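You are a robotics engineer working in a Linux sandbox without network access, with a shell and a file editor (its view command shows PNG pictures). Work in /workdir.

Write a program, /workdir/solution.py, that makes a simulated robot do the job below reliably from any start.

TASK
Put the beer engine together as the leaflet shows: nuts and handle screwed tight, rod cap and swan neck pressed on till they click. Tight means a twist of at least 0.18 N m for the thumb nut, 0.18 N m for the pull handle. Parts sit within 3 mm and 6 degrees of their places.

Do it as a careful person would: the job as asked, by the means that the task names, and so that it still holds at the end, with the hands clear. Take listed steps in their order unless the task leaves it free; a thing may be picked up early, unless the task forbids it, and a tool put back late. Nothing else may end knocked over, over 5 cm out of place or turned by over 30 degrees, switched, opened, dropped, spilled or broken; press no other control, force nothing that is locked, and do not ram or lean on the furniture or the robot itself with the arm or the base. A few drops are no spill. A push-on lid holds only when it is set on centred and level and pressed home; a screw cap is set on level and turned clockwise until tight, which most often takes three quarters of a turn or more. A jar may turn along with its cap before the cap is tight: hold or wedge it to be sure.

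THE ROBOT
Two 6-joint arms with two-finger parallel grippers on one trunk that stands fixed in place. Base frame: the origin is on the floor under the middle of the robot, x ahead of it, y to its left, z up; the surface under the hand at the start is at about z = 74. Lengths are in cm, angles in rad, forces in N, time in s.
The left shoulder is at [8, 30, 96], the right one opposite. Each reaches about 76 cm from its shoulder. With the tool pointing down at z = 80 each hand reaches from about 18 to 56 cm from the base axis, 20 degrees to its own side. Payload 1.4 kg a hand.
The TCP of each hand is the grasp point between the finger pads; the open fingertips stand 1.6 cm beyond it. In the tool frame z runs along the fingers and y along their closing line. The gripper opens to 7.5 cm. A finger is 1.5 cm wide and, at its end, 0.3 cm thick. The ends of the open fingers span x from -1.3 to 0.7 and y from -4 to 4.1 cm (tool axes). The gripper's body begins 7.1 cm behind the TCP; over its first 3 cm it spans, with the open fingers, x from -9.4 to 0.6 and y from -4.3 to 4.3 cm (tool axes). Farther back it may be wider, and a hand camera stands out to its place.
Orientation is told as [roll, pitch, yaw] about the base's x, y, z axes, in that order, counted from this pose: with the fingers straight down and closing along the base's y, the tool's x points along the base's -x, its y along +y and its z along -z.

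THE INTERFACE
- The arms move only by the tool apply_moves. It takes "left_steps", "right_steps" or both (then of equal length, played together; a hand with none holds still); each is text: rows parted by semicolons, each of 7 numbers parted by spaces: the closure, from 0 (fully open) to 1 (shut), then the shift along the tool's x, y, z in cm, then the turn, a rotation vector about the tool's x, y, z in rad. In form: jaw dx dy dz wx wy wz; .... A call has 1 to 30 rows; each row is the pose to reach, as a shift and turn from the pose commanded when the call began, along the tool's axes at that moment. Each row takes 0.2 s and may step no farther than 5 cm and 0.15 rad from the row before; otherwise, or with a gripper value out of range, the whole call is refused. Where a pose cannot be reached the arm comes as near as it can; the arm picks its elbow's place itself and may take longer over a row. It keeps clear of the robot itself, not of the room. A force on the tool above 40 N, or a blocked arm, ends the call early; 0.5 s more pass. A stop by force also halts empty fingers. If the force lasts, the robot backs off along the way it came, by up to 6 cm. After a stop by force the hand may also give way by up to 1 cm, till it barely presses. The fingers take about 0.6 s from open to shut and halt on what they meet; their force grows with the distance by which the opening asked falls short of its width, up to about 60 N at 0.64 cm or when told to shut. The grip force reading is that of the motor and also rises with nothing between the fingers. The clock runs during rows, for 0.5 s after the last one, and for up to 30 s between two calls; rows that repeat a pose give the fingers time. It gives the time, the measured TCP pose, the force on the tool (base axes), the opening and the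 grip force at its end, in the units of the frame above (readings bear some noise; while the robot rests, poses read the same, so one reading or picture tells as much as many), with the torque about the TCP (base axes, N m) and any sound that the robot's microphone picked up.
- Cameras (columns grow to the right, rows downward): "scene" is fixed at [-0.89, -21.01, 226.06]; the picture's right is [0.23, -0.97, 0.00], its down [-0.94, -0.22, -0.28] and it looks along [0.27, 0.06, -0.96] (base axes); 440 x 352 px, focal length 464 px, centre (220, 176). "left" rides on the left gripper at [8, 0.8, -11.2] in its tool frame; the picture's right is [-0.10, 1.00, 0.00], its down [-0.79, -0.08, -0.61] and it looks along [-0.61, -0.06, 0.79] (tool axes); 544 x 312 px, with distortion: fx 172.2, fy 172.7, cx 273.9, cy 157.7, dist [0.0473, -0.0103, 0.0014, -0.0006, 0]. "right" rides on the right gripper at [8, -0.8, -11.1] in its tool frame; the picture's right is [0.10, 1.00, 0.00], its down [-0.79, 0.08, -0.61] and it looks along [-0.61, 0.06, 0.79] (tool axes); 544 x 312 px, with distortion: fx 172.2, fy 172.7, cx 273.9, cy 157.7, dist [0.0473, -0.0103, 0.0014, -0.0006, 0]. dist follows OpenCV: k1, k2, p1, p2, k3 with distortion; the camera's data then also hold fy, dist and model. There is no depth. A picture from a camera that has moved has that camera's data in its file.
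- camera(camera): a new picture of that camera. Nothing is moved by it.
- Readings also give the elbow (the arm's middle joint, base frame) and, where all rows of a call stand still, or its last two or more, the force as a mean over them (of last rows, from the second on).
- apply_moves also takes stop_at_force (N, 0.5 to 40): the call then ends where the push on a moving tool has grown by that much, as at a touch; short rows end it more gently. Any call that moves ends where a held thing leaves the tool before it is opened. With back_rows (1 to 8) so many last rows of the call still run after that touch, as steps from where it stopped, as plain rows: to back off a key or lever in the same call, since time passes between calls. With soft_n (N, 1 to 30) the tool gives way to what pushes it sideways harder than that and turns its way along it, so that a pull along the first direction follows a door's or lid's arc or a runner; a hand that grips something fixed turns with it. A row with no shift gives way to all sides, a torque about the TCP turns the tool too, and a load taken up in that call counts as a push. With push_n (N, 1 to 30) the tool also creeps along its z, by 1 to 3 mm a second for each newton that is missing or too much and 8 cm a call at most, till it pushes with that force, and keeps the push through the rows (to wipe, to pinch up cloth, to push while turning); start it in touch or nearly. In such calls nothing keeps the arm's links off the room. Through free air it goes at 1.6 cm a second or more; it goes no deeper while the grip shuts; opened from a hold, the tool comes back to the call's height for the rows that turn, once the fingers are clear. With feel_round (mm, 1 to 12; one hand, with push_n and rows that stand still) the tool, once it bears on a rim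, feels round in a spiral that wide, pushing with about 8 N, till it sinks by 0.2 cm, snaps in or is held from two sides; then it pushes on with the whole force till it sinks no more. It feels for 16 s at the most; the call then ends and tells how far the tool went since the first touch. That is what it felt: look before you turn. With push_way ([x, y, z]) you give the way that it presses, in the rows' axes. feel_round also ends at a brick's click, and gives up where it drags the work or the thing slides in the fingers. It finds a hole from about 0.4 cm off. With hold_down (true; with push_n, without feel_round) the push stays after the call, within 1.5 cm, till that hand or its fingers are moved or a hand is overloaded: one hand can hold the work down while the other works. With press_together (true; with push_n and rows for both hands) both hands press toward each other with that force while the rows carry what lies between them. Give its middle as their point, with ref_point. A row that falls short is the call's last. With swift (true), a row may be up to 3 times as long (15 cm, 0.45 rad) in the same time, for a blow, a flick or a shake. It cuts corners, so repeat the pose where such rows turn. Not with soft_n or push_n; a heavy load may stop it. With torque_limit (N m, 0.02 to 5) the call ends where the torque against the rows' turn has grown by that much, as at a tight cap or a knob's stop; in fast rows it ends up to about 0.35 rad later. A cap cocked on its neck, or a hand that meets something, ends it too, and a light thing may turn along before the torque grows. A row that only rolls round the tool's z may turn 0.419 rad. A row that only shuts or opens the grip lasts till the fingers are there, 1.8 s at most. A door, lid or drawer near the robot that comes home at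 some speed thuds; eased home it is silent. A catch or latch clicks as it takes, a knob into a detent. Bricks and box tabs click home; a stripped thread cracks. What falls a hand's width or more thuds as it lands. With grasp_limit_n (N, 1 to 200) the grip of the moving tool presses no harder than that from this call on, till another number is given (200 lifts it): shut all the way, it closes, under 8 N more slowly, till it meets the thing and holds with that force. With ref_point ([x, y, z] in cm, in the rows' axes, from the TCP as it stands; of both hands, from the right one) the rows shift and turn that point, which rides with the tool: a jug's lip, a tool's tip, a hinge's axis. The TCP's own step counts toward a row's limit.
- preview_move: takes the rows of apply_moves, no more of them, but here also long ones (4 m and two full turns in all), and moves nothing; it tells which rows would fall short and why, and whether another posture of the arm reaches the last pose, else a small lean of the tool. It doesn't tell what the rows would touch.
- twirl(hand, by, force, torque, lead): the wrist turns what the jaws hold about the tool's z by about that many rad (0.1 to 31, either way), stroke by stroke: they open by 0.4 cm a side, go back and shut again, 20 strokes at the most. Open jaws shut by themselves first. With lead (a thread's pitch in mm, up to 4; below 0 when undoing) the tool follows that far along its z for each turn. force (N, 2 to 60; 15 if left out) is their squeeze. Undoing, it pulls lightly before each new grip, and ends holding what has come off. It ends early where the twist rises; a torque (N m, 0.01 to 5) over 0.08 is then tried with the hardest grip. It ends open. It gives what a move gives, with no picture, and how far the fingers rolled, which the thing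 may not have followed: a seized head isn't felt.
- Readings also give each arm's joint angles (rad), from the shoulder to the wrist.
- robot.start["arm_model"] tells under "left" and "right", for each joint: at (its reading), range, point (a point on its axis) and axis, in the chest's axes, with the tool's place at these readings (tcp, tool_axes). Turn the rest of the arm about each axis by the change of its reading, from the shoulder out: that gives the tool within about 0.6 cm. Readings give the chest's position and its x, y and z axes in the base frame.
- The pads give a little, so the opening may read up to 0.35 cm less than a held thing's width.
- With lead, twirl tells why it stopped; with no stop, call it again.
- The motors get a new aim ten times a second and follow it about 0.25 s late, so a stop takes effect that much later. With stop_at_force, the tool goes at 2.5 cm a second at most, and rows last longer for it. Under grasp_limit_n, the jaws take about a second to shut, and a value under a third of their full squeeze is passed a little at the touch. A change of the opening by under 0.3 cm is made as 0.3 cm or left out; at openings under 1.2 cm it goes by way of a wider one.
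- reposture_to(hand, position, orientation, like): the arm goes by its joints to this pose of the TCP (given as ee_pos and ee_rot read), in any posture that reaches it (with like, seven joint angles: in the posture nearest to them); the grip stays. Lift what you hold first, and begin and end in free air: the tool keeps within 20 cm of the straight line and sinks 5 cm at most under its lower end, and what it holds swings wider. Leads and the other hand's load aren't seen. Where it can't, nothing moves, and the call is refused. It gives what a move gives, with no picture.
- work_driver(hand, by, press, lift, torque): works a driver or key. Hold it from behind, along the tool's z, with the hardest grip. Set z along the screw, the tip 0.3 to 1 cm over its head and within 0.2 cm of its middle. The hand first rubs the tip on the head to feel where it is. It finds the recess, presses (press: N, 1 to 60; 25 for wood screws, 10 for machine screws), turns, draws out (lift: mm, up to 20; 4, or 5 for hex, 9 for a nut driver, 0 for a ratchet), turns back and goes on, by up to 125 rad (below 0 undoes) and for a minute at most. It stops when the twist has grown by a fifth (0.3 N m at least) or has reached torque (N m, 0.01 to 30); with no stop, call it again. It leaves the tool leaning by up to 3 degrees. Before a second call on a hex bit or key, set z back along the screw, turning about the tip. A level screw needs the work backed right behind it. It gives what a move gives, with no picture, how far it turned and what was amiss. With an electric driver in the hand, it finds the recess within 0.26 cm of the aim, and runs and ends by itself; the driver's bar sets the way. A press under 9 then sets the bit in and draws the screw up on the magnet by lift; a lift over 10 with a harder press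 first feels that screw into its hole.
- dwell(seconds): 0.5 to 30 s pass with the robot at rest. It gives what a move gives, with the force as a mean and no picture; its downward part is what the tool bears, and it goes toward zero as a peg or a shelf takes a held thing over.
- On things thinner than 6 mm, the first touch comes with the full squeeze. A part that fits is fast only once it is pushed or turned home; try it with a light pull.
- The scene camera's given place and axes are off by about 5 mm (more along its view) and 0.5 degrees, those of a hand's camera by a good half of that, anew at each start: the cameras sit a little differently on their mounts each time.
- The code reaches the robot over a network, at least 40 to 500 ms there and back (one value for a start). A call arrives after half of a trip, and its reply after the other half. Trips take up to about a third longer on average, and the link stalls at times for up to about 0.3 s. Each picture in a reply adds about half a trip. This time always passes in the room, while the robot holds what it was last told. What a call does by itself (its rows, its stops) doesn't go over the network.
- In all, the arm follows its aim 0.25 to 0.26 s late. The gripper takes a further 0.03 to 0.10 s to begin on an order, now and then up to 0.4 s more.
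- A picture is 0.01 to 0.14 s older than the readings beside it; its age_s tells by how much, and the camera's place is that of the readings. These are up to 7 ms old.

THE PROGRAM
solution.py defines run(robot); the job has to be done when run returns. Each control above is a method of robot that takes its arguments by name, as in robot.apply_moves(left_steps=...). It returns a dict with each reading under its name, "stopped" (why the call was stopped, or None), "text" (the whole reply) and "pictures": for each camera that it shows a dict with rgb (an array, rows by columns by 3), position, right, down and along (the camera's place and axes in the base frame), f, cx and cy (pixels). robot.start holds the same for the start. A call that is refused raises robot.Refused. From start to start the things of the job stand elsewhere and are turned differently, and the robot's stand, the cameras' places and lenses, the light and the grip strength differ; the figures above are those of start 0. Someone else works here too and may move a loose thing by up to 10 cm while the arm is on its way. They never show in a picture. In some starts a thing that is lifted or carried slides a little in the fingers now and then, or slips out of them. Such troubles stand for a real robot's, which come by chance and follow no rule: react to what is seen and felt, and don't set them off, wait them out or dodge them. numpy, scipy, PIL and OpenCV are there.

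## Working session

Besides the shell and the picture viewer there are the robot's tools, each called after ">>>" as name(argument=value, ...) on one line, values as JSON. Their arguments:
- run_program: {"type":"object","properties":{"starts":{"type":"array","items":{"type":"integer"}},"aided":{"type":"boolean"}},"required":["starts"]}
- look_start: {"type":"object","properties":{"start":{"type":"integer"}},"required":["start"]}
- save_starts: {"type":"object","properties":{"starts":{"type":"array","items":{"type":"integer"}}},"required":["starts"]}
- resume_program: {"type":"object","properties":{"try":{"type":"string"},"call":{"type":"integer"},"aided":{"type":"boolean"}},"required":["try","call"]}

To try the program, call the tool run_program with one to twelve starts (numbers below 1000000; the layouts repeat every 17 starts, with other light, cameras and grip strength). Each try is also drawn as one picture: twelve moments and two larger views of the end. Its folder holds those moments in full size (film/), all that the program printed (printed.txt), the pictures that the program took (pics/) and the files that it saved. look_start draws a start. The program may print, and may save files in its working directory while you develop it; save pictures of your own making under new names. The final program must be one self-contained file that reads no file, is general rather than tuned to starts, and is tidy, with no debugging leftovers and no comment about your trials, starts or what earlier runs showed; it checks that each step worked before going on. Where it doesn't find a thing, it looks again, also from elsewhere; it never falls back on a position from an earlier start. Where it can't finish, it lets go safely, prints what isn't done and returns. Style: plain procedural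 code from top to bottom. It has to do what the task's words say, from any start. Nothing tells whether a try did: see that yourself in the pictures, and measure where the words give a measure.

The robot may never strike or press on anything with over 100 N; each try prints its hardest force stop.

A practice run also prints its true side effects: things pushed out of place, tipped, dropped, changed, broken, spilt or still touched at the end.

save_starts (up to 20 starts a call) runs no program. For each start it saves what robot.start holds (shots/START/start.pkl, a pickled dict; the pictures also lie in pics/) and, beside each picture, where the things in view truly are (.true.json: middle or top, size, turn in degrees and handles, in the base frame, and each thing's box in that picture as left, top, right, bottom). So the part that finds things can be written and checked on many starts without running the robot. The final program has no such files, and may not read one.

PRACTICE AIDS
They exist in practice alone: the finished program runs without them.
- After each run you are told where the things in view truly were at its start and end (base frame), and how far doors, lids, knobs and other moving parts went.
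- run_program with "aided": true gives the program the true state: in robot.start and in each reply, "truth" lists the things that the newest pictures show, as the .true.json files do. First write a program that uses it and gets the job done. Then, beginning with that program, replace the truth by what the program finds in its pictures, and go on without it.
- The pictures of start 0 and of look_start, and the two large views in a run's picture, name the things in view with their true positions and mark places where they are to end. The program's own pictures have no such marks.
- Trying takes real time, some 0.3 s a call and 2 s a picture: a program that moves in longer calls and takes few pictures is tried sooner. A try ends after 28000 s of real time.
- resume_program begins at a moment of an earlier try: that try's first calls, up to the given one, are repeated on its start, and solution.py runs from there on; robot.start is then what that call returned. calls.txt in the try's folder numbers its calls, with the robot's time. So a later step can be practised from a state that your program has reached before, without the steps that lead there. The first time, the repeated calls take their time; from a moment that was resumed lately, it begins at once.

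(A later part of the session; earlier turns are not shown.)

>>> run_program(starts=[35,38,39,40,42,43,46,47,49,50,51,53], aided=true)

```text
start 35: the program ran to its end; ended at 2221 s after 1189 calls; force stops 0; side effects: none; picture: runs/053_start35/film.png
truly, at the start (base frame, cm): inlet poppet middle [40.1, 27.6, 75.3], turned 133.0 degrees; sealing ring middle [59.2, -11.2, 77.0], turned -117.0 degrees; pump cylinder middle [24.4, 30.1, 77.7], turned -57.0 degrees; piston middle [42.6, 40.8, 80.0], turned -73.0 degrees; cylinder head middle [36.4, 8.6, 75.3], turned -78.0 degrees; gland bush middle [21.0, 37.1, 75.1], turned -20.0 degrees; rocker arm middle [29.7, -11.5, 76.6], turned -163.0 degrees; pivot pin middle [54.5, -17.8, 76.8], turned -117.0 degrees; drip catcher middle [34.1, 37.4, 75.0], turned -83.0 degrees; pump clip middle [40.1, -29.4, 78.2], turned 64.0 degrees; thumb nut middle [35.3, 28.5, 74.8], turned -91.0 degrees; thumb nut middle [25.8, 22.9, 74.8], turned 50.0 degrees; rod cap middle [47.6, -1.3, 74.9], turned 45.0 degrees; swan neck middle [49.2, 53.4, 82.6], turned -96.0 degrees; pull handle middle [54.6, -24.6, 85.5], turned -117.0 degrees; peg board middle [56.2, -17.0, 75.7], turned -117.0 degrees
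truly, at the end (base frame, cm): cylinder head middle [52.1, 18.9, 85.0], turned -90.0 degrees; rocker arm middle [52.0, 12.8, 90.2], turned -90.0 degrees; pivot pin middle [51.3, 9.1, 88.8], turned -90.0 degrees; drip catcher middle [52.0, 28.8, 77.2], turned -90.0 degrees; pump clip middle [40.1, -29.4, 78.2], turned 64.0 degrees; thumb nut middle [56.3, 17.5, 86.2], turned 29.0 degrees; thumb nut middle [47.7, 17.5, 86.2], turned 79.0 degrees; rod cap middle [52.1, 17.5, 89.6], turned 16.0 degrees; swan neck middle [62.6, 52.9, 82.5], turned -108.0 degrees; pull handle middle [54.6, -24.6, 85.5], turned -117.0 degrees
771 swan neck: attempt to get argmax of an empty sequence
824 swan neck: attempt to get argmax of an empty sequence
875 swan neck: attempt to get argmax of an empty sequence
927 swan neck: attempt to get argmax of an empty sequence
980 swan neck: attempt to get argmax of an empty sequence
1032 swan neck: the swan neck is not in sight
1084 swan neck: the swan neck is not in sight
1137 swan neck: the swan neck is not in sight
1188 swan neck: the swan neck is not in sight
1188 STOP the swan neck could not be fitted

start 38: the program ran to its end; ended at 2770 s after 1259 calls; force stops 0; side effects: none; picture: runs/053_start38/film.png
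truly, at the start (base frame, cm): inlet poppet middle [66.2, 22.6, 75.3], turned -44.0 degrees; sealing ring middle [50.0, -20.0, 77.0], turned -90.0 degrees; pump cylinder middle [28.6, 51.4, 77.7], turned -72.0 degrees; piston middle [38.1, 26.1, 80.0], turned 116.0 degrees; cylinder head middle [32.8, -25.1, 75.3], turned 166.0 degrees; gland bush middle [43.8, 10.1, 75.1], turned 112.0 degrees; rocker arm middle [45.0, -47.7, 76.6], turned 151.0 degrees; pivot pin middle [48.8, -28.0, 76.8], turned -90.0 degrees; drip catcher middle [32.0, 15.9, 75.0], turned -155.0 degrees; pump clip middle [63.1, -27.4, 78.2], turned -146.0 degrees; thumb nut middle [37.5, 2.7, 74.8], turned -31.0 degrees; thumb nut middle [39.4, -6.5, 74.8], turned -7.0 degrees; rod cap middle [46.3, -12.0, 74.9], turned 35.0 degrees; swan neck middle [58.9, 40.4, 82.6], turned -71.0 degrees; pull handle middle [52.0, -34.0, 85.5], turned -90.0 degrees; peg board middle [50.0, -26.5, 75.7], turned -90.0 degrees
truly, at the end (base frame, cm): sealing ring middle [57.0, 2.4, 76.4], turned -94.0 degrees; pump cylinder middle [57.0, 2.4, 80.4], turned -82.0 degrees; piston middle [57.1, 2.4, 83.8], turned 19.0 degrees; cylinder head middle [57.1, 3.9, 85.0], turned -90.0 degrees; gland bush middle [57.1, 2.4, 85.5], turned 109.0 degrees; rocker arm middle [57.1, -2.3, 90.2], turned -90.0 degrees; pivot pin middle [56.3, -5.9, 88.8], turned -90.0 degrees; drip catcher middle [57.0, 13.7, 77.2], turned -90.0 degrees; pump clip middle [63.1, -27.4, 78.2], turned -146.0 degrees; thumb nut middle [61.3, 2.5, 86.2], turned 103.0 degrees; thumb nut middle [52.7, 2.5, 86.2], turned -89.0 degrees; rod cap middle [57.1, 2.4, 89.6], turned 38.0 degrees; swan neck middle [63.1, 50.2, 82.5], turned -97.0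 degrees; pull handle middle [52.0, -34.0, 85.5], turned -90.0 degrees; peg board middle [50.0, -26.5, 75.7], turned -90.0 degrees; parts block middle [56.0, 50.6, 75.0], turned -63.0 degrees
845 swan neck: attempt to get argmax of an empty sequence
897 swan neck: attempt to get argmax of an empty sequence
948 swan neck: the swan neck is not in sight
1002 swan neck: the swan neck is not in sight
1053 swan neck: the swan neck is not in sight
1106 swan neck: the swan neck is not in sight
1156 swan neck: the swan neck is not in sight
1206 swan neck: the swan neck is not in sight
1258 swan neck: the swan neck is not in sight
1258 STOP the swan neck could not be fitted

start 39: the program ran to its end; ended at 2196 s after 1151 calls; force stops 0; side effects: none; picture: runs/053_start39/film.png
truly, at the start (base frame, cm): inlet poppet middle [34.6, 32.0, 75.3], turned -150.0 degrees; sealing ring middle [53.2, -22.8, 77.0], turned -83.0 degrees; pump cylinder middle [45.4, 48.0, 77.7], turned 94.0 degrees; piston middle [45.9, 37.2, 80.0], turned 25.0 degrees; cylinder head middle [33.9, -25.6, 75.3], turned -54.0 degrees; gland bush middle [52.0, 0.1, 75.1], turned -137.0 degrees; rocker arm middle [35.0, -41.5, 76.6], turned 103.0 degrees; pivot pin middle [53.1, -30.9, 76.8], turned -83.0 degrees; drip catcher middle [41.9, 9.8, 75.0], turned -145.0 degrees; pump clip middle [63.4, -49.1, 78.2], turned 178.0 degrees; thumb nut middle [50.3, 18.5, 74.8], turned 160.0 degrees; thumb nut middle [48.7, -5.1, 74.8], turned -178.0 degrees; rod cap middle [34.9, -2.0, 74.9], turned 148.0 degrees; swan neck middle [64.9, 29.4, 82.6], turned -108.0 degrees; pull handle middle [57.0, -36.4, 85.5], turned -83.0 degrees; parts block middle [62.1, 33.6, 75.0],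 turned -108.0 degrees
truly, at the end (base frame, cm): sealing ring middle [62.0, -2.5, 76.4], turned -89.0 degrees; pump cylinder middle [62.0, -2.6, 80.4], turned 84.0 degrees; piston middle [62.0, -2.5, 83.8], turned -119.0 degrees; cylinder head middle [62.0, -1.1, 85.0], turned -90.0 degrees; gland bush middle [62.0, -2.5, 85.5], turned -140.0 degrees; rocker arm middle [62.0, -7.3, 90.2], turned -90.0 degrees; pivot pin middle [61.3, -11.0, 88.8], turned -90.0 degrees; drip catcher middle [61.9, 8.6, 77.2], turned 90.0 degrees; pump clip middle [63.4, -49.1, 78.2], turned 178.0 degrees; thumb nut middle [57.7, -2.5, 86.2], turned 145.0 degrees; thumb nut middle [66.3, -2.5, 86.2], turned -142.0 degrees; rod cap middle [62.0, -2.5, 89.6], turned 104.0 degrees; swan neck middle [64.9, 29.4, 82.6], turned -108.0 degrees; pull handle middle [57.0, -36.4, 85.5], turned -83.0 degrees; peg board middle [54.1, -29.3, 75.7], turned -83.0 degrees
823 swan neck: attempt to get argmax of an empty sequence
861 swan neck: attempt to get argmax of an empty sequence
898 swan neck: attempt to get argmax of an empty sequence
935 swan neck: attempt to get argmax of an empty sequence
972 swan neck: attempt to get argmax of an empty sequence
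1009 swan neck: attempt to get argmax of an empty sequence
1061 swan neck: attempt to get argmax of an empty sequence
1113 swan neck: attempt to get argmax of an empty sequence
1150 swan neck: attempt to get argmax of an empty sequence
1150 STOP the swan neck could not be fitted

start 40: the program ran to its end; ended at 2191 s after 1194 calls; force stops 0; side effects: none; picture: runs/053_start40/film.png
truly, at the start (base frame, cm): inlet poppet middle [65.1, 40.8, 75.3], turned 28.0 degrees; sealing ring middle [52.4, -19.3, 77.0], turned -55.0 degrees; pump cylinder middle [36.1, 49.0, 77.7], turned -24.0 degrees; piston middle [28.8, 26.4, 80.0], turned 87.0 degrees; cylinder head middle [32.9, -6.9, 75.3], turned 49.0 degrees; gland bush middle [67.7, 34.6, 75.1], turned 156.0 degrees; rocker arm middle [34.2, -34.6, 76.6], turned -40.0 degrees; pivot pin middle [56.0, -26.6, 76.8], turned -55.0 degrees; drip catcher middle [39.1, 21.5, 75.0], turned 24.0 degrees; pump clip middle [29.8, -21.8, 78.2], turned 9.0 degrees; thumb nut middle [48.0, 11.8, 74.8], turned 3.0 degrees; thumb nut middle [46.8, -4.0, 74.8], turned 9.0 degrees; rod cap middle [30.3, 35.9, 74.9], turned -85.0 degrees; swan neck middle [54.3, 39.1, 82.6], turned -92.0 degrees; pull handle middle [62.1, -29.6, 85.5], turned -55.0 degrees; peg board middle [56.2, -24.6, 75.7], turned -55.0 degrees
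truly, at the end (base frame, cm): sealing ring middle [57.0, 7.5, 76.4], turned -69.0 degrees; pump cylinder middle [57.1, 7.4, 80.4], turned -22.0 degrees; piston middle [57.1, 7.4, 83.8], turned 22.0 degrees; cylinder head middle [57.1, 9.0, 85.0], turned -90.0 degrees; gland bush middle [57.1, 7.4, 85.5], turned 97.0 degrees; rocker arm middle [57.1, 2.7, 90.2], turned -90.0 degrees; pivot pin middle [56.3, -0.9, 88.8], turned -90.0 degrees; drip catcher middle [57.0, 18.7, 77.2], turned -90.0 degrees; pump clip middle [29.8, -21.8, 78.2], turned 9.0 degrees; thumb nut middle [61.3, 7.5, 86.2], turned 65.0 degrees; thumb nut middle [52.7, 7.5, 86.2], turned -1.0 degrees; rod cap middle [57.1, 7.4, 89.6], turned 91.0 degrees; swan neck middle [54.3, 39.1, 82.6], turned -92.0 degrees; pull handle middle [62.1, -29.6, 85.5], turned -55.0 degrees; parts block middle [50.4, 42.3, 75.0], turned -92.0 degrees
697 rod cap: the rod cap is not where it was
878 swan neck: attempt to get argmax of an empty sequence
916 swan neck: attempt to get argmax of an empty sequence
954 swan neck: attempt to get argmax of an empty sequence
991 swan neck: attempt to get argmax of an empty sequence
1029 swan neck: attempt to get argmax of an empty sequence
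1067 swan neck: attempt to get argmax of an empty sequence
1105 swan neck: attempt to get argmax of an empty sequence
1142 swan neck: attempt to get argmax of an empty sequence
1193 swan neck: attempt to get argmax of an empty sequence
1193 STOP the swan neck could not be fitted

start 42: the program ran to its end; ended at 2270 s after 1289 calls; force stops 0; side effects: none; picture: runs/053_start42/film.png
truly, at the start (base frame, cm): inlet poppet middle [41.2, 31.5, 75.3], turned -63.0 degrees; sealing ring middle [69.8, -13.8, 77.0], turned -104.0 degrees; pump cylinder middle [39.3, 54.7, 77.7], turned -103.0 degrees; piston middle [37.8, 38.0, 80.0], turned -56.0 degrees; cylinder head middle [35.7, -5.7, 75.3], turned 20.0 degrees; gland bush middle [49.1, 27.3, 75.1], turned -81.0 degrees; rocker arm middle [49.6, -39.3, 76.6], turned 94.0 degrees; pivot pin middle [66.7, -21.3, 76.8], turned -104.0 degrees; drip catcher middle [45.6, 16.7, 75.0], turned -52.0 degrees; pump clip middle [49.6, -22.6, 78.2], turned -96.0 degrees; thumb nut middle [32.0, 7.4, 74.8], turned 165.0 degrees; thumb nut middle [34.5, 16.6, 74.8], turned 49.0 degrees; rod cap middle [30.8, 30.9, 74.9], turned -82.0 degrees; swan neck middle [67.0, 41.1, 82.6], turned -91.0 degrees; pull handle middle [68.3, -27.9, 85.5], turned -104.0 degrees; peg board middle [68.2, -20.1, 75.7], turned -104.0 degrees
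truly, at the end (base frame, cm): sealing ring middle [62.1, 7.5, 76.4], turned -65.0 degrees; pump cylinder middle [62.0, 7.5, 80.4], turned -116.0 degrees; piston middle [62.1, 7.4, 83.8], turned -151.0 degrees; cylinder head middle [62.0, 9.0, 85.0], turned -91.0 degrees; gland bush middle [62.0, 7.4, 85.5], turned -144.0 degrees; rocker arm middle [62.0, 2.7, 90.2], turned -90.0 degrees; pivot pin middle [61.3, -1.0, 88.8], turned -90.0 degrees; drip catcher middle [62.0, 18.7, 77.2], turned -90.0 degrees; pump clip middle [49.6, -22.6, 78.2], turned -96.0 degrees; thumb nut middle [57.7, 7.5, 86.2], turned -131.0 degrees; thumb nut middle [66.3, 7.5, 86.2], turned 177.0 degrees; rod cap middle [62.1, 7.4, 89.6], turned 172.0 degrees; swan neck middle [67.0, 41.1, 82.6], turned -91.0 degrees; pull handle middle [68.3, -27.8, 85.5], turned -104.0 degrees
890 swan neck: attempt to get argmax of an empty sequence
942 swan neck: attempt to get argmax of an empty sequence
994 swan neck: attempt to get argmax of an empty sequence
1045 swan neck: attempt to get argmax of an empty sequence
1097 swan neck: attempt to get argmax of an empty sequence
1148 swan neck: attempt to get argmax of an empty sequence
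1200 swan neck: attempt to get argmax of an empty sequence
1237 swan neck: attempt to get argmax of an empty sequence
1288 swan neck: attempt to get argmax of an empty sequence
1288 STOP the swan neck could not be fitted

start 43: the program ran to its end; ended at 1632 s after 847 calls; force stops 0; side effects: be nut on the floor; picture: runs/053_start43/film.png
truly, at the start (base frame, cm): inlet poppet middle [41.8, 34.7, 75.3], turned 56.0 degrees; sealing ring middle [54.5, -23.8, 77.0], turned -109.0 degrees; pump cylinder middle [45.7, 47.1, 77.7], turned -100.0 degrees; piston middle [35.9, 24.6, 80.0], turned -174.0 degrees; cylinder head middle [34.4, -21.4, 75.3], turned 64.0 degrees; gland bush middle [52.2, 8.4, 75.1], turned -81.0 degrees; rocker arm middle [32.6, -36.9, 76.6], turned 105.0 degrees; pivot pin middle [50.8, -31.0, 76.8], turned -109.0 degrees; drip catcher middle [44.6, 11.4, 75.0], turned 104.0 degrees; pump clip middle [61.0, -53.8, 78.2], turned -145.0 degrees; thumb nut middle [75.2, -20.8, 74.8], turned -41.0 degrees; thumb nut middle [47.8, -10.6, 74.8], turned -122.0 degrees; rod cap middle [39.2, 1.9, 74.9], turned -37.0 degrees; swan neck middle [63.2, 30.1, 82.6], turned -85.0 degrees; pull handle middle [51.9, -37.7, 85.5], turned -109.0 degrees; parts block middle [59.0, 32.8, 75.0], turned -85.0 degrees
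truly, at the end (base frame, cm): sealing ring middle [62.0, -2.5, 76.4], turned -165.0 degrees; pump cylinder middle [62.0, -2.5, 80.4], turned -98.0 degrees; piston middle [62.1, -2.5, 83.8], turned 79.0 degrees; cylinder head middle [62.0, -1.0, 85.0], turned -90.0 degrees; gland bush middle [52.2, 8.4, 75.1], turned -81.0 degrees; rocker arm middle [32.6, -36.9, 76.6], turned 105.0 degrees; pivot pin middle [50.8, -30.9, 76.8], turned -109.0 degrees; drip catcher middle [44.6, 11.4, 75.0], turned 104.0 degrees; pump clip middle [61.0, -53.8, 78.2], turned -145.0 degrees; thumb nut middle [66.3, -2.5, 86.4], turned -169.0 degrees; swan neck middle [63.2, 30.1, 82.6], turned -85.0 degrees; pull handle middle [51.9, -37.6, 85.5], turned -109.0 degrees; peg board middle [52.4, -29.9, 75.7], turned -109.0 degrees
412 thumb nut: the hand shut to 0.0 cm on the thumb nut
468 thumb nut: the thumb nut is not in sight
522 thumb nut: the thumb nut is not in sight
575 thumb nut: the thumb nut is not in sight
627 thumb nut: no grip brings the thumb nut to its place
679 thumb nut: no grip brings the thumb nut to its place
730 thumb nut: the thumb nut is not in sight
783 thumb nut: no grip brings the thumb nut to its place
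843 thumb nut: the thumb nut is not where it was
843 STOP the thumb nut could not be fitted

start 46: the program ran to its end; ended at 2361 s after 1295 calls; force stops 0; side effects: none; picture: runs/053_start46/film.png
truly, at the start (base frame, cm): inlet poppet middle [27.7, 35.8, 75.3], turned -110.0 degrees; sealing ring middle [47.4, -25.2, 77.0], turned -92.0 degrees; pump cylinder middle [62.8, 24.8, 77.7], turned -123.0 degrees; piston middle [42.2, 20.7, 80.0], turned 71.0 degrees; cylinder head middle [31.6, -28.8, 75.3], turned -38.0 degrees; gland bush middle [32.9, 39.7, 75.1], turned -125.0 degrees; rocker arm middle [45.9, -49.7, 76.6], turned -178.0 degrees; pivot pin middle [45.9, -33.2, 76.8], turned -92.0 degrees; drip catcher middle [26.9, 15.9, 75.0], turned -70.0 degrees; pump clip middle [48.8, -13.9, 78.2], turned -142.0 degrees; thumb nut middle [45.7, 9.8, 74.8], turned 81.0 degrees; thumb nut middle [58.2, -20.2, 74.8], turned 101.0 degrees; rod cap middle [34.7, 32.3, 74.9], turned -96.0 degrees; swan neck middle [52.5, 33.0, 82.6], turned -90.0 degrees; pull handle middle [48.9, -39.3, 85.5], turned -92.0 degrees; parts block middle [48.5, 36.0, 75.0], turned -90.0 degrees
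truly, at the end (base frame, cm): sealing ring middle [57.0, -2.5, 76.4], turned -96.0 degrees; pump cylinder middle [57.0, -2.6, 80.5], turned -168.0 degrees; piston middle [57.0, -2.5, 83.8], turned 10.0 degrees; cylinder head middle [57.0, -1.1, 85.0], turned -90.0 degrees; gland bush middle [57.0, -2.5, 85.5], turned -135.0 degrees; rocker arm middle [57.0, -7.3, 90.2], turned -90.0 degrees; pivot pin middle [56.2, -11.0, 88.8], turned -91.0 degrees; drip catcher middle [57.1, 8.7, 77.2], turned 90.0 degrees; pump clip middle [48.8, -13.9, 78.2], turned -142.0 degrees; thumb nut middle [61.3, -2.5, 86.2], turned 153.0 degrees; thumb nut middle [52.7, -2.5, 86.2], turned 71.0 degrees; rod cap middle [57.0, -2.5, 89.6], turned -54.0 degrees; swan neck middle [58.7, 53.4, 82.6], turned -56.0 degrees; pull handle middle [48.9, -39.3, 85.5], turned -92.0 degrees; peg board middle [47.2, -31.7, 75.7], turned -92.0 degrees; parts block middle [53.1, 52.0, 75.0], turned -45.0 degrees
540 gland bush: the gland bush is not where it was
879 swan neck: attempt to get argmax of an empty sequence
930 swan neck: attempt to get argmax of an empty sequence
982 swan neck: the swan neck is not in sight
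1032 swan neck: the swan neck is not in sight
1084 swan neck: the swan neck is not in sight
1136 swan neck: the swan neck is not in sight
1189 swan neck: the swan neck is not in sight
1242 swan neck: attempt to get argmax of an empty sequence
1294 swan neck: attempt to get argmax of an empty sequence
1294 STOP the swan neck could not be fitted

start 47: the program ran to its end; ended at 2284 s after 1117 calls; force stops 1, the hardest at 43 N; side effects: none; picture: runs/053_start47/film.png
truly, at the start (base frame, cm): inlet poppet middle [38.3, 63.6, 75.3], turned 64.0 degrees; sealing ring middle [51.5, -13.4, 77.0], turned -94.0 degrees; pump cylinder middle [30.1, 38.7, 77.7], turned 24.0 degrees; piston middle [48.4, 18.7, 80.0], turned -87.0 degrees; cylinder head middle [32.7, -1.4, 75.3], turned 168.0 degrees; gland bush middle [51.7, 29.9, 75.1], turned 68.0 degrees; rocker arm middle [35.5, -15.7, 76.6], turned -31.0 degrees; pivot pin middle [49.7, -21.3, 76.8], turned -94.0 degrees; drip catcher middle [31.8, 12.6, 75.0], turned -59.0 degrees; pump clip middle [35.1, -26.7, 78.2], turned -48.0 degrees; thumb nut middle [39.8, 20.7, 74.8], turned 99.0 degrees; thumb nut middle [27.2, -25.7, 74.8], turned 150.0 degrees; rod cap middle [47.2, 25.3, 74.9], turned 132.0 degrees; swan neck middle [52.7, 42.2, 82.6], turned -91.0 degrees; pull handle middle [52.5, -27.5, 85.5], turned -94.0 degrees; peg board middle [51.0, -19.9, 75.7], turned -94.0 degrees
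truly, at the end (base frame, cm): sealing ring middle [57.0, 7.4, 76.4], turned -92.0 degrees; pump cylinder middle [57.0, 7.4, 80.4], turned -85.0 degrees; piston middle [57.1, 7.4, 83.8], turned -143.0 degrees; cylinder head middle [57.1, 9.0, 85.0], turned -90.0 degrees; gland bush middle [57.1, 7.4, 85.5], turned 46.0 degrees; rocker arm middle [57.1, 2.7, 90.2], turned -91.0 degrees; pivot pin middle [56.3, -1.0, 88.8], turned -90.0 degrees; drip catcher middle [57.1, 18.7, 77.2], turned 90.0 degrees; pump clip middle [35.5, -32.2, 78.2], turned -71.0 degrees; thumb nut middle [61.3, 7.5, 86.2], turned 80.0 degrees; thumb nut middle [52.7, 7.5, 86.2], turned 129.0 degrees; rod cap middle [57.1, 7.4, 89.6], turned 105.0 degrees; swan neck middle [52.7, 42.2, 82.6], turned -91.0 degrees; pull handle middle [52.5, -27.5, 85.5], turned -94.0 degrees; parts block middle [48.8, 45.4, 75.0], turned -91.0 degrees; peg board middle [51.0, -19.9, 75.7], turned -94.0 degrees
621 rocker arm: the right arm stopped in row 9 (right hand): the force on 
816 swan neck: attempt to get argmax of an empty sequence
854 swan neck: attempt to get argmax of an empty sequence
891 swan neck: attempt to get argmax of an empty sequence
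929 swan neck: attempt to get argmax of an empty sequence
966 swan neck: attempt to get argmax of an empty sequence
1003 swan neck: attempt to get argmax of an empty sequence
1041 swan neck: attempt to get argmax of an empty sequence
1078 swan neck: attempt to get argmax of an empty sequence
1116 swan neck: attempt to get argmax of an empty sequence
1116 STOP the swan neck could not be fitted

start 49: the program ran to its end; ended at 2694 s after 1463 calls; force stops 0; side effects: none; picture: runs/053_start49/film.png
truly, at the start (base frame, cm): inlet poppet middle [35.0, 6.4, 75.3], turned 11.0 degrees; sealing ring middle [58.1, -39.7, 77.0], turned -89.0 degrees; pump cylinder middle [39.7, 35.0, 77.7], turned -160.0 degrees; piston middle [51.4, -13.8, 80.0], turned 10.0 degrees; cylinder head middle [36.4, -26.2, 75.3], turned -7.0 degrees; gland bush middle [65.6, 18.2, 75.1], turned -39.0 degrees; rocker arm middle [41.5, -41.6, 76.6], turned 50.0 degrees; pivot pin middle [57.1, -47.7, 76.8], turned -89.0 degrees; drip catcher middle [45.5, 2.8, 75.0], turned -173.0 degrees; pump clip middle [43.1, -61.9, 78.2], turned -67.0 degrees; thumb nut middle [31.6, -7.7, 74.8], turned 116.0 degrees; thumb nut middle [52.4, -6.8, 74.8], turned 3.0 degrees; rod cap middle [43.7, -14.4, 74.9], turned 158.0 degrees; swan neck middle [57.8, 17.7, 82.6], turned -86.0 degrees; pull handle middle [60.4, -53.7, 85.5], turned -89.0 degrees; parts block middle [53.6, 20.5, 75.0], turned -86.0 degrees
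truly, at the end (base frame, cm): sealing ring middle [62.1, -12.6, 76.4], turned -47.0 degrees; pump cylinder middle [62.0, -12.5, 80.4], turned -144.0 degrees; piston middle [62.0, -12.4, 83.8], turned -9.0 degrees; cylinder head middle [62.0, -11.0, 85.0], turned -90.0 degrees; gland bush middle [62.0, -12.5, 85.5], turned -130.0 degrees; rocker arm middle [62.1, -17.2, 90.2], turned -90.0 degrees; pivot pin middle [61.3, -21.0, 88.8], turned -90.0 degrees; drip catcher middle [62.0, -1.3, 77.2], turned 90.0 degrees; pump clip middle [43.1, -61.9, 78.2], turned -67.0 degrees; thumb nut middle [57.7, -12.5, 86.2], turned 40.0 degrees; thumb nut middle [66.3, -12.5, 86.2], turned 18.0 degrees; rod cap middle [62.0, -12.4, 89.6], turned -110.0 degrees; swan neck middle [57.9, 18.0, 82.6], turned -85.0 degrees; pull handle middle [60.4, -53.7, 85.5], turned -89.0 degrees; peg board middle [58.3, -46.2, 75.7], turned -89.0 degrees
392 cylinder head: the cylinder head has turned in the hand
914 pivot pin: the pivot pin slipped out of the hand
1050 swan neck: attempt to get argmax of an empty sequence
1103 swan neck: attempt to get argmax of an empty sequence
1154 swan neck: attempt to get argmax of an empty sequence
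1206 swan neck: attempt to get argmax of an empty sequence
1257 swan neck: attempt to get argmax of an empty sequence
1309 swan neck: attempt to get argmax of an empty sequence
1359 swan neck: attempt to get argmax of an empty sequence
1411 swan neck: attempt to get argmax of an empty sequence
1462 swan neck: attempt to get argmax of an empty sequence
1462 STOP the swan neck could not be fitted

start 50: the program ran to its end; ended at 2406 s after 1305 calls; force stops 0; side effects: none; picture: runs/053_start50/film.png
truly, at the start (base frame, cm): inlet poppet middle [54.3, 43.8, 75.3], turned 41.0 degrees; sealing ring middle [60.3, -38.0, 77.0], turned -98.0 degrees; pump cylinder middle [37.7, 20.8, 77.7], turned 8.0 degrees; piston middle [49.4, -8.2, 80.0], turned -15.0 degrees; cylinder head middle [38.3, -24.5, 75.3], turned 70.0 degrees; gland bush middle [32.9, 11.7, 75.1], turned -1.0 degrees; rocker arm middle [32.9, -53.8, 76.6], turned 99.0 degrees; pivot pin middle [58.0, -45.7, 76.8], turned -98.0 degrees; drip catcher middle [37.8, -5.2, 75.0], turned 114.0 degrees; pump clip middle [41.7, -54.5, 78.2], turned 73.0 degrees; thumb nut middle [52.9, -27.4, 74.8], turned 152.0 degrees; thumb nut middle [33.1, -42.6, 74.8], turned -104.0 degrees; rod cap middle [48.3, -17.6, 74.9], turned -97.0 degrees; swan neck middle [55.3, 15.8, 82.6], turned -96.0 degrees; pull handle middle [60.2, -52.1, 85.5], turned -98.0 degrees; parts block middle [51.7, 19.3, 75.0], turned -96.0 degrees
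truly, at the end (base frame, cm): sealing ring middle [62.0, -12.5, 76.4], turned -164.0 degrees; pump cylinder middle [62.0, -12.5, 80.4], turned -58.0 degrees; piston middle [61.9, -12.5, 83.8], turned -8.0 degrees; cylinder head middle [62.0, -11.0, 85.0], turned -90.0 degrees; gland bush middle [61.9, -12.5, 85.5], turned -47.0 degrees; rocker arm middle [61.9, -17.2, 90.2], turned -90.0 degrees; pivot pin middle [61.3, -20.9, 88.8], turned -90.0 degrees; drip catcher middle [61.9, -1.4, 77.2], turned 90.0 degrees; pump clip middle [41.7, -54.5, 78.2], turned 73.0 degrees; thumb nut middle [66.3, -12.5, 86.2], turned 172.0 degrees; thumb nut middle [57.7, -12.5, 86.2], turned 12.0 degrees; rod cap middle [61.9, -12.5, 89.6], turned -104.0 degrees; swan neck middle [52.3, 12.0, 82.6], turned -98.0 degrees; pull handle middle [60.2, -52.1, 85.5], turned -98.0 degrees; parts block middle [49.5, 15.8, 75.0], turned -103.0 degrees
422 thumb nut: the thumb nut has turned in the hand
674 rocker arm: the right arm stopped in row 5 (right hand): the held thin
886 swan neck: attempt to get argmax of an empty sequence
938 swan neck: attempt to get argmax of an empty sequence
992 swan neck: the swan neck is not in sight
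1045 swan neck: the swan neck is not in sight
1097 swan neck: the swan neck is not in sight
1149 swan neck: the swan neck is not in sight
1200 swan neck: the swan neck is not in sight
1252 swan neck: the swan neck is not in sight
1304 swan neck: attempt to get argmax of an empty sequence
1304 STOP the swan neck could not be fitted

start 51: the program ran to its end; ended at 2104 s after 1181 calls; force stops 0; side effects: none; picture: runs/053_start51/film.png
truly, at the start (base frame, cm): inlet poppet middle [52.8, 7.1, 75.3], turned 36.0 degrees; sealing ring middle [60.5, -37.6, 77.0], turned -125.0 degrees; pump cylinder middle [66.9, 21.0, 77.7], turned -22.0 degrees; piston middle [32.1, 18.8, 80.0], turned -102.0 degrees; cylinder head middle [29.5, -37.7, 75.3], turned -100.0 degrees; gland bush middle [55.7, 41.4, 75.1], turned 25.0 degrees; rocker arm middle [29.8, -51.0, 76.6], turned -107.0 degrees; pivot pin middle [55.0, -43.5, 76.8], turned -125.0 degrees; drip catcher middle [31.3, -2.8, 75.0], turned 122.0 degrees; pump clip middle [38.4, -53.3, 78.2], turned 77.0 degrees; thumb nut middle [40.7, 1.4, 74.8], turned -141.0 degrees; thumb nut middle [45.9, -5.9, 74.8], turned 58.0 degrees; rod cap middle [25.0, -20.3, 74.9], turned -51.0 degrees; swan neck middle [52.5, 17.8, 82.6], turned -96.0 degrees; pull handle middle [54.2, -50.3, 85.5], turned -125.0 degrees; parts block middle [48.8, 21.3, 75.0], turned -96.0 degrees
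truly, at the end (base frame, cm): sealing ring middle [57.0, -12.5, 76.4], turned 147.0 degrees; pump cylinder middle [57.1, -12.5, 80.4], turned -24.0 degrees; piston middle [57.1, -12.5, 83.8], turned -115.0 degrees; cylinder head middle [57.1, -11.0, 85.0], turned -91.0 degrees; gland bush middle [57.1, -12.5, 85.5], turned -5.0 degrees; rocker arm middle [57.0, -17.2, 90.2], turned -90.0 degrees; pivot pin middle [56.3, -20.9, 88.8], turned -90.0 degrees; drip catcher middle [57.0, -1.3, 77.2], turned 90.0 degrees; pump clip middle [38.4, -53.3, 78.2], turned 77.0 degrees; thumb nut middle [61.3, -12.5, 86.2], turned -154.0 degrees; thumb nut middle [52.7, -12.5, 86.2], turned 32.0 degrees; rod cap middle [57.1, -12.5, 89.6], turned -86.0 degrees; swan neck middle [53.9, 29.2, 82.7], turned 162.0 degrees; pull handle middle [54.2, -50.3, 85.5], turned -125.0 degrees; peg board middle [56.8, -43.0, 75.7], turned -125.0 degrees
788 swan neck: attempt to get argmax of an empty sequence
839 swan neck: attempt to get argmax of an empty sequence
876 swan neck: attempt to get argmax of an empty sequence
925 swan neck: attempt to get argmax of an empty sequence
978 swan neck: attempt to get argmax of an empty sequence
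1028 swan neck: attempt to get argmax of an empty sequence
1079 swan neck: the swan neck is not in sight
1130 swan neck: the swan neck is not in sight
1180 swan neck: attempt to get argmax of an empty sequence
1180 STOP the swan neck could not be fitted

start 53: the program ran to its end; ended at 2480 s after 1204 calls; force stops 0; side effects: none; picture: runs/053_start53/film.png
truly, at the start (base frame, cm): inlet poppet middle [35.3, 35.7, 75.3], turned -104.0 degrees; sealing ring middle [46.5, -4.2, 77.0], turned -91.0 degrees; pump cylinder middle [57.1, 50.0, 77.7], turned 124.0 degrees; piston middle [28.1, 18.6, 80.0], turned -89.0 degrees; cylinder head middle [28.9, 8.2, 75.3], turned -66.0 degrees; gland bush middle [24.4, 63.4, 75.1], turned 73.0 degrees; rocker arm middle [59.0, -29.2, 76.6], turned 9.0 degrees; pivot pin middle [45.1, -12.1, 76.8], turned -91.0 degrees; drip catcher middle [24.1, 28.5, 75.0], turned -86.0 degrees; pump clip middle [39.8, -29.3, 78.2], turned -47.0 degrees; thumb nut middle [57.7, 1.7, 74.8], turned -66.0 degrees; thumb nut middle [39.7, 22.7, 74.8], turned 19.0 degrees; rod cap middle [30.6, 28.7, 74.9], turned -167.0 degrees; swan neck middle [45.5, 46.6, 82.6], turned -88.0 degrees; pull handle middle [48.2, -18.2, 85.5], turned -91.0 degrees; peg board middle [46.4, -10.7, 75.7], turned -91.0 degrees
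truly, at the end (base frame, cm): sealing ring middle [52.0, 17.5, 76.4], turned -106.0 degrees; pump cylinder middle [52.0, 17.4, 80.4], turned 66.0 degrees; piston middle [52.1, 17.4, 83.8], turned -48.0 degrees; cylinder head middle [52.0, 18.9, 85.0], turned -90.0 degrees; gland bush middle [52.0, 17.4, 85.5], turned 14.0 degrees; rocker arm middle [52.1, 12.7, 90.2], turned -90.0 degrees; pivot pin middle [51.3, 9.0, 88.8], turned -91.0 degrees; drip catcher middle [52.0, 28.7, 77.2], turned 91.0 degrees; pump clip middle [39.8, -29.3, 78.2], turned -47.0 degrees; thumb nut middle [47.7, 17.5, 86.2], turned -119.0 degrees; thumb nut middle [56.3, 17.5, 86.2], turned 44.0 degrees; rod cap middle [52.1, 17.4, 89.6], turned -106.0 degrees; pull handle middle [48.2, -18.2, 85.5], turned -92.0 degrees; parts block middle [41.4, 49.5, 75.0], turned -88.0 degrees
809 swan neck: attempt to get argmax of an empty sequence
861 swan neck: attempt to get argmax of an empty sequence
912 swan neck: attempt to get argmax of an empty sequence
963 swan neck: attempt to get argmax of an empty sequence
1013 swan neck: attempt to get argmax of an empty sequence
1065 swan neck: attempt to get argmax of an empty sequence
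1102 swan neck: attempt to get argmax of an empty sequence
1152 swan neck: attempt to get argmax of an empty sequence
1203 swan neck: attempt to get argmax of an empty sequence
1203 STOP the swan neck could not be fitted
```

```bash
cd /workdir && grep -m1 -A22 Traceback runs/053_start46/log.txt | grep -v '\^' | cut -c1-150 | tail -12; python3 dev/lg.py 53:46 879 985 all | grep -v "own\|engine seen" | awk '/F \[/{split($0,a,"F \\["); split(a[2],b,"]"); split(b[1],c," "); if (c[1]^2+c[2]^2+c[3]^2<60) next} {print}' | cut -c1-170
```

```text
    moves = [best_move(part, step, 0)]
  File "solution.py", line 1210, in best_move
    best = np.unravel_index(score.argmax(), score.shape)
ValueError: attempt to get argmax of an empty sequence

[879 1390s 2219r] PRINT swan neck: attempt to get argmax of an empty sequence
[880 1396s 2223r]   . l 20  at [-41.46 -31.    31.85] F [1 0 1] w 6.35  
[881 1400s 2225r]   . r 13  at [ 36.36 -31.01  32.24] F [ 0  1 -1] w 7.51  
[882 1402s 2227r]   . l 6  at [-31.15 -17.35  27.81] F [-5  0 -4] w 7.51  
[884 1404s 2229r]   . l 5  at [-33.08 -32.14  27.87] F [ 0  0 -1] w 7.51  
[886 1406s 2231r]   . l 8  at [-31.58 -15.26  27.84] F [-3  0 -2] w 7.51  
[888 1407s 2233r]   . l 4  at [-42.15 -18.34  27.73] F [1 1 0] w 7.51  
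== 053_start46
879 CHECK drip catcher [-11.3 .02 2.11] z[-.3 .8] yaw0.2 sc [.74 .5] e-t [. -.04 -.12] tt 0 z [76.2, 78.2]
879 STEP 12 swan neck (394, 188)
ValueError: attempt to get argmax of an empty sequence
879 PRINT swan neck: attempt to get argmax of an empty sequence
911 rank 14 swan neck [52.5 33.1 82.4] tilt 0 yaw -90 merit .25 sure True err [. .1 -.2] tt 3 yaw -90.0 [.25 .14 .13 .13 .1 .08 .08]
917 rank 3 swan neck [52.5 33.2 82.4] tilt 0 yaw -88 merit .21 sure False err [-. .2 -.2] tt 3 yaw -90.0 [.21 .09 .09 .07 .08 .08 .05]
920  . l 17 at [-25.39 9.46 10.28] F [-9 3 0] w 7.51 
923 rank 3 swan neck [70. 34.1 74.9] tilt 90 yaw 5 merit .10 sure False err [12.6 -17.8 -7.7] tt 4 yaw -39.0 [.1 .1 .08 .08 .08 .07 .07]
930 rank 3 swan neck [47.9 -8.5 74.9] tilt 90 yaw 20 merit .12 sure False err [-9.5 -60.5 -7.8] tt 4 yaw -38.0 [.12 .12 .1 .09 .09 .07 .06]
930 AGAIN swan neck [52.5 33.2 82.4] tilt 0 yaw -88 merit .21 sure True err [-4.9 -18.8 -.3] tt 4 yaw -38.0 placed False
ValueError: attempt to get argmax of an empty sequence
930 PRINT swan neck: attempt to get argmax of an empty sequence
961 rank 14 swan neck [66.9 45.5 74.9] tilt 90 yaw 131 merit .13 sure False err [9.5 -6.5 -7.8] tt 4 yaw -38.0 [.13 .13 .12 .11 .11 .08 .02]
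968 rank 3 swan neck [66.2 43.8 74.9] tilt 90 yaw 126 merit .09 sure False err [7.7 -9. -7.7] tt 4 yaw -59.0 [.08 .09 .09 .07 .08 .06 .06]
976 rank 3 swan neck [48.9 -9.1 74.9] tilt 90 yaw 8 merit .14 sure False err [-9.6 -61.9 -7.7] tt 4 yaw -59.0 [.14 .12 .09 .06 .08 .07 .04]
982 rank 3 swan neck [49.9 -37.7 76.8] tilt 90 yaw -3 merit .10 sure False err [-8.6 -90.5 -5.8] tt 4 yaw -59.0 [.1 .1 .09 .07 .08 .06 .05]
982 PRINT swan neck: the swan neck is not in sight
ValueError: attempt to get argmax of an empty sequence
ValueError: attempt to get argmax of an empty sequence
```

```bash
cd /workdir && python3 dev/lg.py 53:43 398 416 all | cut -c1-170; grep "FOUND thumb" runs/053_start43/log.txt;  python3 dev/lg.py 53:47 604 626 all | cut -c1-170
```

```text
== 053_start43
399 CHECK cylinder head [-. .03 9.74] z[-1. .1] yaw-.3 sc [.35 .4] e-t [-.55 .94 -.] tt 0 z [83.7, 86.3]
400  . r 4 at [.46 3.28 13.34] F [3 2 -1] w 3.19 
401  . r 4 at [1.05 .41 15.11] F [7 3 0] w 3.19 
403 CHECK thumb nut [.02 4.37 11.36] z[-.1 .3] yaw100.0 sc [.28 .33] e-t [-.49 .99 -.25] tt 0 z [85.6, 87.2]
403 STEP 6 thumb nut (382, 127)
403 PLAN thumb nut right score .08 final False width 2.6 tilt 55 az -1 G [-1. . 2.18]
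404  . r 10 at [19.07 11.33 12.43] F [-1 0 0] w 3.97 
405 sight .66 [51] stand [-.01 .17 .03] e-t [-.44 1.2 -.07] tt 0 z [74.0, 75.6]
406  . r 3 at [19.11 11.31 5.51] F [0 1 1] w 3.97 
407 sight .23 [71] stand [-.02 .17 .05] e-t [-.43 1.2 -.07] tt 0 z [74.0, 75.6]
408  . r 4 at [18.92 11.98 2.96] F [-4 -1 6] w 3.97 
409 sight .27 [62] stand [-.04 .16 .07] e-t [-.42 1.21 -.07] tt 0 z [74.0, 75.6]
410  . r 4 at [18.79 11.95 2.64] F [-7 -2 15] w 3.97 
411  . r 1 at [18.78 11.92 2.54] F [-6 -2 20] w 3.97 
412  . r 1 {'grasp_limit_n': 40} at [18.78 11.92 2.49] F [-7 -2 20] w .0 
412 PRINT thumb nut: the hand shut to .0 cm on the thumb nut
413  . r 1 at [18.8 11.9 2.45] F [-10 -2 22] w .81 
414  . r 4 at [19.09 11.32 5.18] F [6 0 -2] w .81 heard: thud, thud
415  . l 14 at [-40.94 -34.78 31.97] F [1 0 2] w 7.47 
416  . r 17 at [36.89 -35.93 31.76] F [1 0 1] w .81 
[65 140s 538r] FOUND thumb nut [47.3 -9.8 74.7] tilt 0 yaw -134 merit 0.53 sure True err [-0.5  0.8 -0.1] true tilt 0 yaw -122.0
[65 140s 538r] FOUND thumb nut [ 74.8 -19.5  74.7] tilt 0 yaw -57 merit 0.46 sure True err [-0.4  1.3 -0.1] true tilt 0 yaw -41.0
== 053_start47
604  . l 3 at [-.2 -.3 12.97] F [2 -2 8] w 2.26 
605  . l 1 at [-.07 -.26 13.05] F [2 0 10] w 2.26 
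606  . l 1 at [-.1 -.22 13.1] F [-1 0 11] w 2.26 
607  . l 1 at [-.14 -.19 13.15] F [0 -1 15] w 2.26 
609 m [.05 .1 10.4] z[-.3 -.9] yaw64.9 sc [.5 .52 .49 .46 .19 .36] e-t [.24 -.17 -.] tt 1 z [84.4, 86.6] | sup [.07 .12 3.83] z[.1 -.1] yaw0.0
609 SEATED gland bush .08 [.05 .1 10.4] z[-.3 -.9] yaw64.9
610  . l 1 at [-.2 -.29 12.95] F [-8 3 3] w 2.26 
611  . l 1 at [-.07 -.33 13.1] F [0 0 1] w 3.05 
612  . l 4 at [-.89 -2.17 15.79] F [4 -1 0] w 3.05 
614 CHECK gland bush [.01 .05 10.4] z[-. -.] yaw0.0 sc [.65 .25] e-t [.21 -.14 -.01] tt 0 z [84.4, 86.6]
614 STEP 8 rocker arm (365, 138)
614 PLAN rocker arm right score .59 final True width 4.3 tilt 40 az -0 G [-. -.82 2.82]
615  . r 15 at [27.9 -20.19 12.61] F [4 0 -1] w 5.7 
616 sight .48 [287] stand [-.06 .05 .07] e-t [-.11 -.31 .06] tt 0 z [74.0, 79.1]
617  . r 3 at [27.94 -20.15 5.74] F [1 0 2] w 5.7 
618 sight .47 [55] stand [-.03 .08 .04] e-t [-.13 -.32 .06] tt 0 z [74.0, 79.1]
619  . r 4 at [28.36 -19.21 3.3] F [-5 3 30] w 5.7 
620 sight .35 [43] stand [-.01 .09 .03] e-t [-.14 -.32 .06] tt 0 z [74.0, 79.1]
621  . r 9 at [29.19 -19.66 2.4] F [-3 1 11] w 5.7 stopped in row 9 (right hand): the force on the tool passed its limit at 43 N (the readings are from af
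621 PRINT rocker arm: the right arm stopped in row 9 (right hand): the force on the tool passed its limit at 43 N (the readings are from after the stop); 
622  . r 1 at [29.2 -19.61 2.42] F [-3 1 12] w 6.5
623  . r 4 at [30.31 -20.58 4.98] F [2 1 -1] w 6.5
624  . l 13 at [-31.39 -31.35 32.02] F [1 1 1] w 3.05
625  . r 14 at [46.33 -31. 31.95] F [0 0 -2] w 6.5
626  . l 5 at [-30.75 -23.19 27.8] F [-2 0 -1] w 7.5
ValueError: attempt to get argmax of an empty sequence
ValueError: attempt to get argmax of an empty sequence
ValueError: attempt to get argmax of an empty sequence
ValueError: attempt to get argmax of an empty sequence
ValueError: attempt to get argmax of an empty sequence
ValueError: attempt to get argmax of an empty sequence
ValueError: attempt to get argmax of an empty sequence
ValueError: attempt to get argmax of an empty sequence
ValueError: attempt to get argmax of an empty sequence
```

```bash
cd /workdir && cat tmp/v1.py; python3 tmp/v1.py '053_start43/ck/0405_v_sight*' '053_start43/ck/0407_v_sight*' '053_start43/ck/0409_v_sight*' '053_start47/ck/0616_v_sight*' '053_start47/ck/0618_v_sight*' '053_start47/ck/0620_v_sight*'; cat src/50_hand.py
```

```text
import sys; sys.path.insert(0,'dev')
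from lib import *
ims=[]
for pat in sys.argv[1:]:
    d=thaw(sorted(glob.glob('runs/'+pat))[0]); part,v=d['part'],d['views'][0]
    im=np.ascontiguousarray(cv2.resize((255*(v.picture['rgb'][:,:,::-1]/255)**.6).astype('u1'),None,fx=3.5,fy=3.5,interpolation=cv2.INTER_CUBIC))
    hid,body=landmark(v)
    for (b,T,c),col in (((body,world.engine,hid),(0,255,255)),((part.shape,part.T,cover(v,part)),(0,255,0))):
        _,pts,_,_=seen_edges(v,b,T,c)
        for u in project(v,pts)*3.5+1.25: cv2.circle(im,(int(u[0]),int(u[1])),1,col,-1)
    ims.append(im[::-1,::-1][520:,550:].copy())
mosaic(ims,1)


# ---------------------------------------------------------------- the hands

OPEN = 7.5
LOWEST = np.array([-2.0, -1.53, 0.42, -1.53, -1.53, -2.05])
HIGHEST = np.array([2.0, 2.05, 3.0, 1.53, 1.53, 2.05])
LIMBS = {1: [(0, 0, z, 4.2) for z in (9, 15, 21, 26)],
         2: [(-4, 0, 2, 4)] + [(-6, 0, z, 3.8) for z in (6, 11, 16, 20.5, 24.5)],
         3: [(0, 0, 3, 3.6), (0, 0, 7.4, 3.2), (-3.5, 0, 7.4, 3.3), (-7, 0, 7.4, 3.3)]}


def finger_section(z):
    """Front, back and thickness of a finger at this place along the tool's z."""
    levels = (-7, -5, -4, -2, -0.8, 1.55)
    return (np.interp(z, levels, (0.65, 0.65, 0.65, 0.65, 0.65, 0.47)),
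            np.interp(z, levels, (-9.4, -5.5, -4.37, -3.1, -2.32, -0.59)),
            np.interp(z, levels, (2.3, 2.29, 1.86, 1.0, 0.61, 0.36)))


def finger_room(z):
    """Like finger_section, for the room that a finger needs, which is more than shows of it."""
    levels = (-6.3, -5.3, -4.7, -4, -3.25, -2.6, -1.6, 0.3, 1.55)
    return (np.interp(z, levels, (1.0, 1.0, 1.0, 0.9, 0.8, 0.8, 0.68, 0.65, 0.5)),
            np.interp(z, levels, (-9.4, -9.3, -7.8, -6.4, -5.2, -4.5, -3.5, -1.8, -0.7)),
            np.interp(z, levels, (2.5, 2.5, 2.45, 1.9, 1.7, 1.6, 0.85, 0.5, 0.36)))


def hand_balls(mount):
    """Balls that fill a hand, as x, y, z, radius and the side that they go to when the jaws open."""
    rows, z = [], 1.4
    while z > -6.3:
        front, back, thick = finger_room(z)
        r = thick / 2
        spots = np.linspace(back + 1.15 * r, front - r, int((front - back - thick) / (1.4 * r)) + 2)
        rows += [(x, side * r, z, r, side) for x in spots for side in (-1, 1)]
        z -= 1.25 * r
    rows += [(x, y, -8.05, 1.85, 0) for x in np.linspace(-7.8, -0.7, 5) for y in np.linspace(-2.9, 2.9, 4)]
    rows += [(-4.4, 0, z, 3.3, 0) for z in (-12, -15, -18)]
    camera = mount[:3, 3] - 0.9 * mount[:3, 2]
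    rows += [(*camera, 1.5, 0)] + [(*(camera + s * ((-2, 0, -13) - camera)), 0.8, 0) for s in (0.25, 0.45, 0.65)]
    return np.array(rows)


def hand_solids(width, mount):
    solids = box(-9.4, 0.65, -4.4, 4.4, -6, -10, BLACK) + disc(3, -20, -10, BLACK, shift(-4.4))
    levels = (1.6, 0.8, 0, -1, -2, -3, -4, -5, -6)
    for side in (-1, 1):
        for z0, z1 in zip(levels, levels[1:]):
            front, back, thick = finger_section(z1)
            solids += box(back, front, side * width / 2, side * (width / 2 + thick), z0, z1, BLACK)
    camera = mount @ shift(z=-1.2)
    return solids + box(-1.1, 1.1, -1.1, 1.1, -1, 1, BLACK, camera) + pipe([camera[:3, 3], (-2, 0, -13)], 0.5, BLACK)


def finger_shape(width):
    """The edges of the fingers that the hand's own camera sees."""
    marks = []
    for side in (-1, 1):
        outer = [(x, side * (width / 2 + thick), z) for x, thick, z in
                 ((0.47, 0.36, 1.55), (0.65, 0.61, -0.8), (0.65, 1.0, -2), (0.65, 2.29, -5))]
        inner = [(x, side * (width / 2 + thick), z) for x, thick, z in
                 ((-4.37, 0, -4), (-2.47, 0, -1), (-0.59, 0, 1.55), (0.47, 0, 1.55), (0.74, 0.22, -5))]
        marks += [line(a, b) for chain in (outer, inner) for a, b in zip(chain, chain[1:])]
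        marks.append(line((-1.2, side * width / 2, -5.89), (0.4, side * width / 2, -5.89)))
    return shape([], marks, box(-1, 0, -1, 1, -14, -13, BLACK))


def jaw_balls(arm, width):
    """The hand's balls in the tool's frame, for one or many openings."""
    return arm.balls[:, :3] + np.multiply.outer(np.asarray(width) / 2, arm.balls[:, 4:] * EY)


def limb_balls(arm, q):
    frames = links(arm.side, q)
    centres = [carry(arm.stand @ frames[k], np.array(rows)[:, :3]) for k, rows in LIMBS.items()]
    return np.concatenate(centres, -2), np.array([row[3] for rows in LIMBS.values() for row in rows])


def pad_points(deepest):
    """Points on a finger's inner face, from its tip back to this place along the tool's z."""
    return np.array([(x, 0, z) for z in np.arange(1.45, deepest, -0.12)
                     for x in np.arange(finger_section(z)[0] - 0.1, finger_section(z)[1] + 0.1, -0.12)])


def grips(kind, arm):
    """The ways to hold a kind of part: tool poses in the part's frame, widths and worth."""
    if arm.side in kind.grips:
        return kind.grips[arm.side]
    pad = pad_points(-2)
    tilts = spin(EY, -np.r_[-180:20:10, 20:70:5, 70:180:10] * DEG) @ pose(axes=DOWN)
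    hands = (tilts[:, None] @ pose([(0.2, 0, -0.7), (0.1, 0, -1.15)])).reshape(-1, 4, 4)
    found = []
    for closing, width, worth, points in kind.sites:
        frames = pose(axes=[upright_to(sign * closing) for sign in (1, -1)]) @ SIDEWAYS
        if closing[2] == 0:
            frames = spin(EZ, np.arctan2(-closing[0], closing[1]) + np.array([0, np.pi]))
        frames = frames[:1] if len(kind.spins) > 2 else frames
        G = (pose(points)[:, None, None] @ frames[:, None] @ hands).reshape(-1, 4, 4)
        G = G[gaps(kind.shape, carry(G, jaw_balls(arm, width + 0.3)), arm.balls[:, 3], 0.2) > 0.03]
        errors = pose([(x, 0, z) for x, z in ((-0.2, 0), (0.2, 0), (0, 0.2), (0.2, 0.2), (-0.2, 0.2))])
        fingers = carry(G[:, None] @ errors, jaw_balls(arm, width + 0.3)).reshape(-1, len(arm.balls), 3)
        safe = (gaps(kind.shape, fingers, arm.balls[:, 3], 0.2) > 0.03).reshape(len(G), len(errors))
        worth, hold = worth * 0.7 ** np.sum(~safe, 1), np.ones(len(G))
        for side in (-1, 1):
            spots = carry(G, pad + side * width / 2 * EY)
            touch = gaps(kind.shape, spots.reshape(-1, 1, 3), 0, 0.1).reshape(len(G), len(pad)) < 0.025
            count = touch.sum(1) + 1e-6
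            spread = touch @ np.sum(pad ** 2, 1) / count - np.sum((touch @ pad / count[:, None]) ** 2, 1)
            hold = np.minimum(hold, (count > 5) * np.sqrt(np.sqrt(np.abs(spread)) / 0.45))
        found.append((G[hold > 0], np.full(np.sum(hold > 0), width), (worth * hold)[hold > 0]))
    kind.grips[arm.side] = [np.concatenate(column) for column in zip(*found)]
    return kind.grips[arm.side]
```

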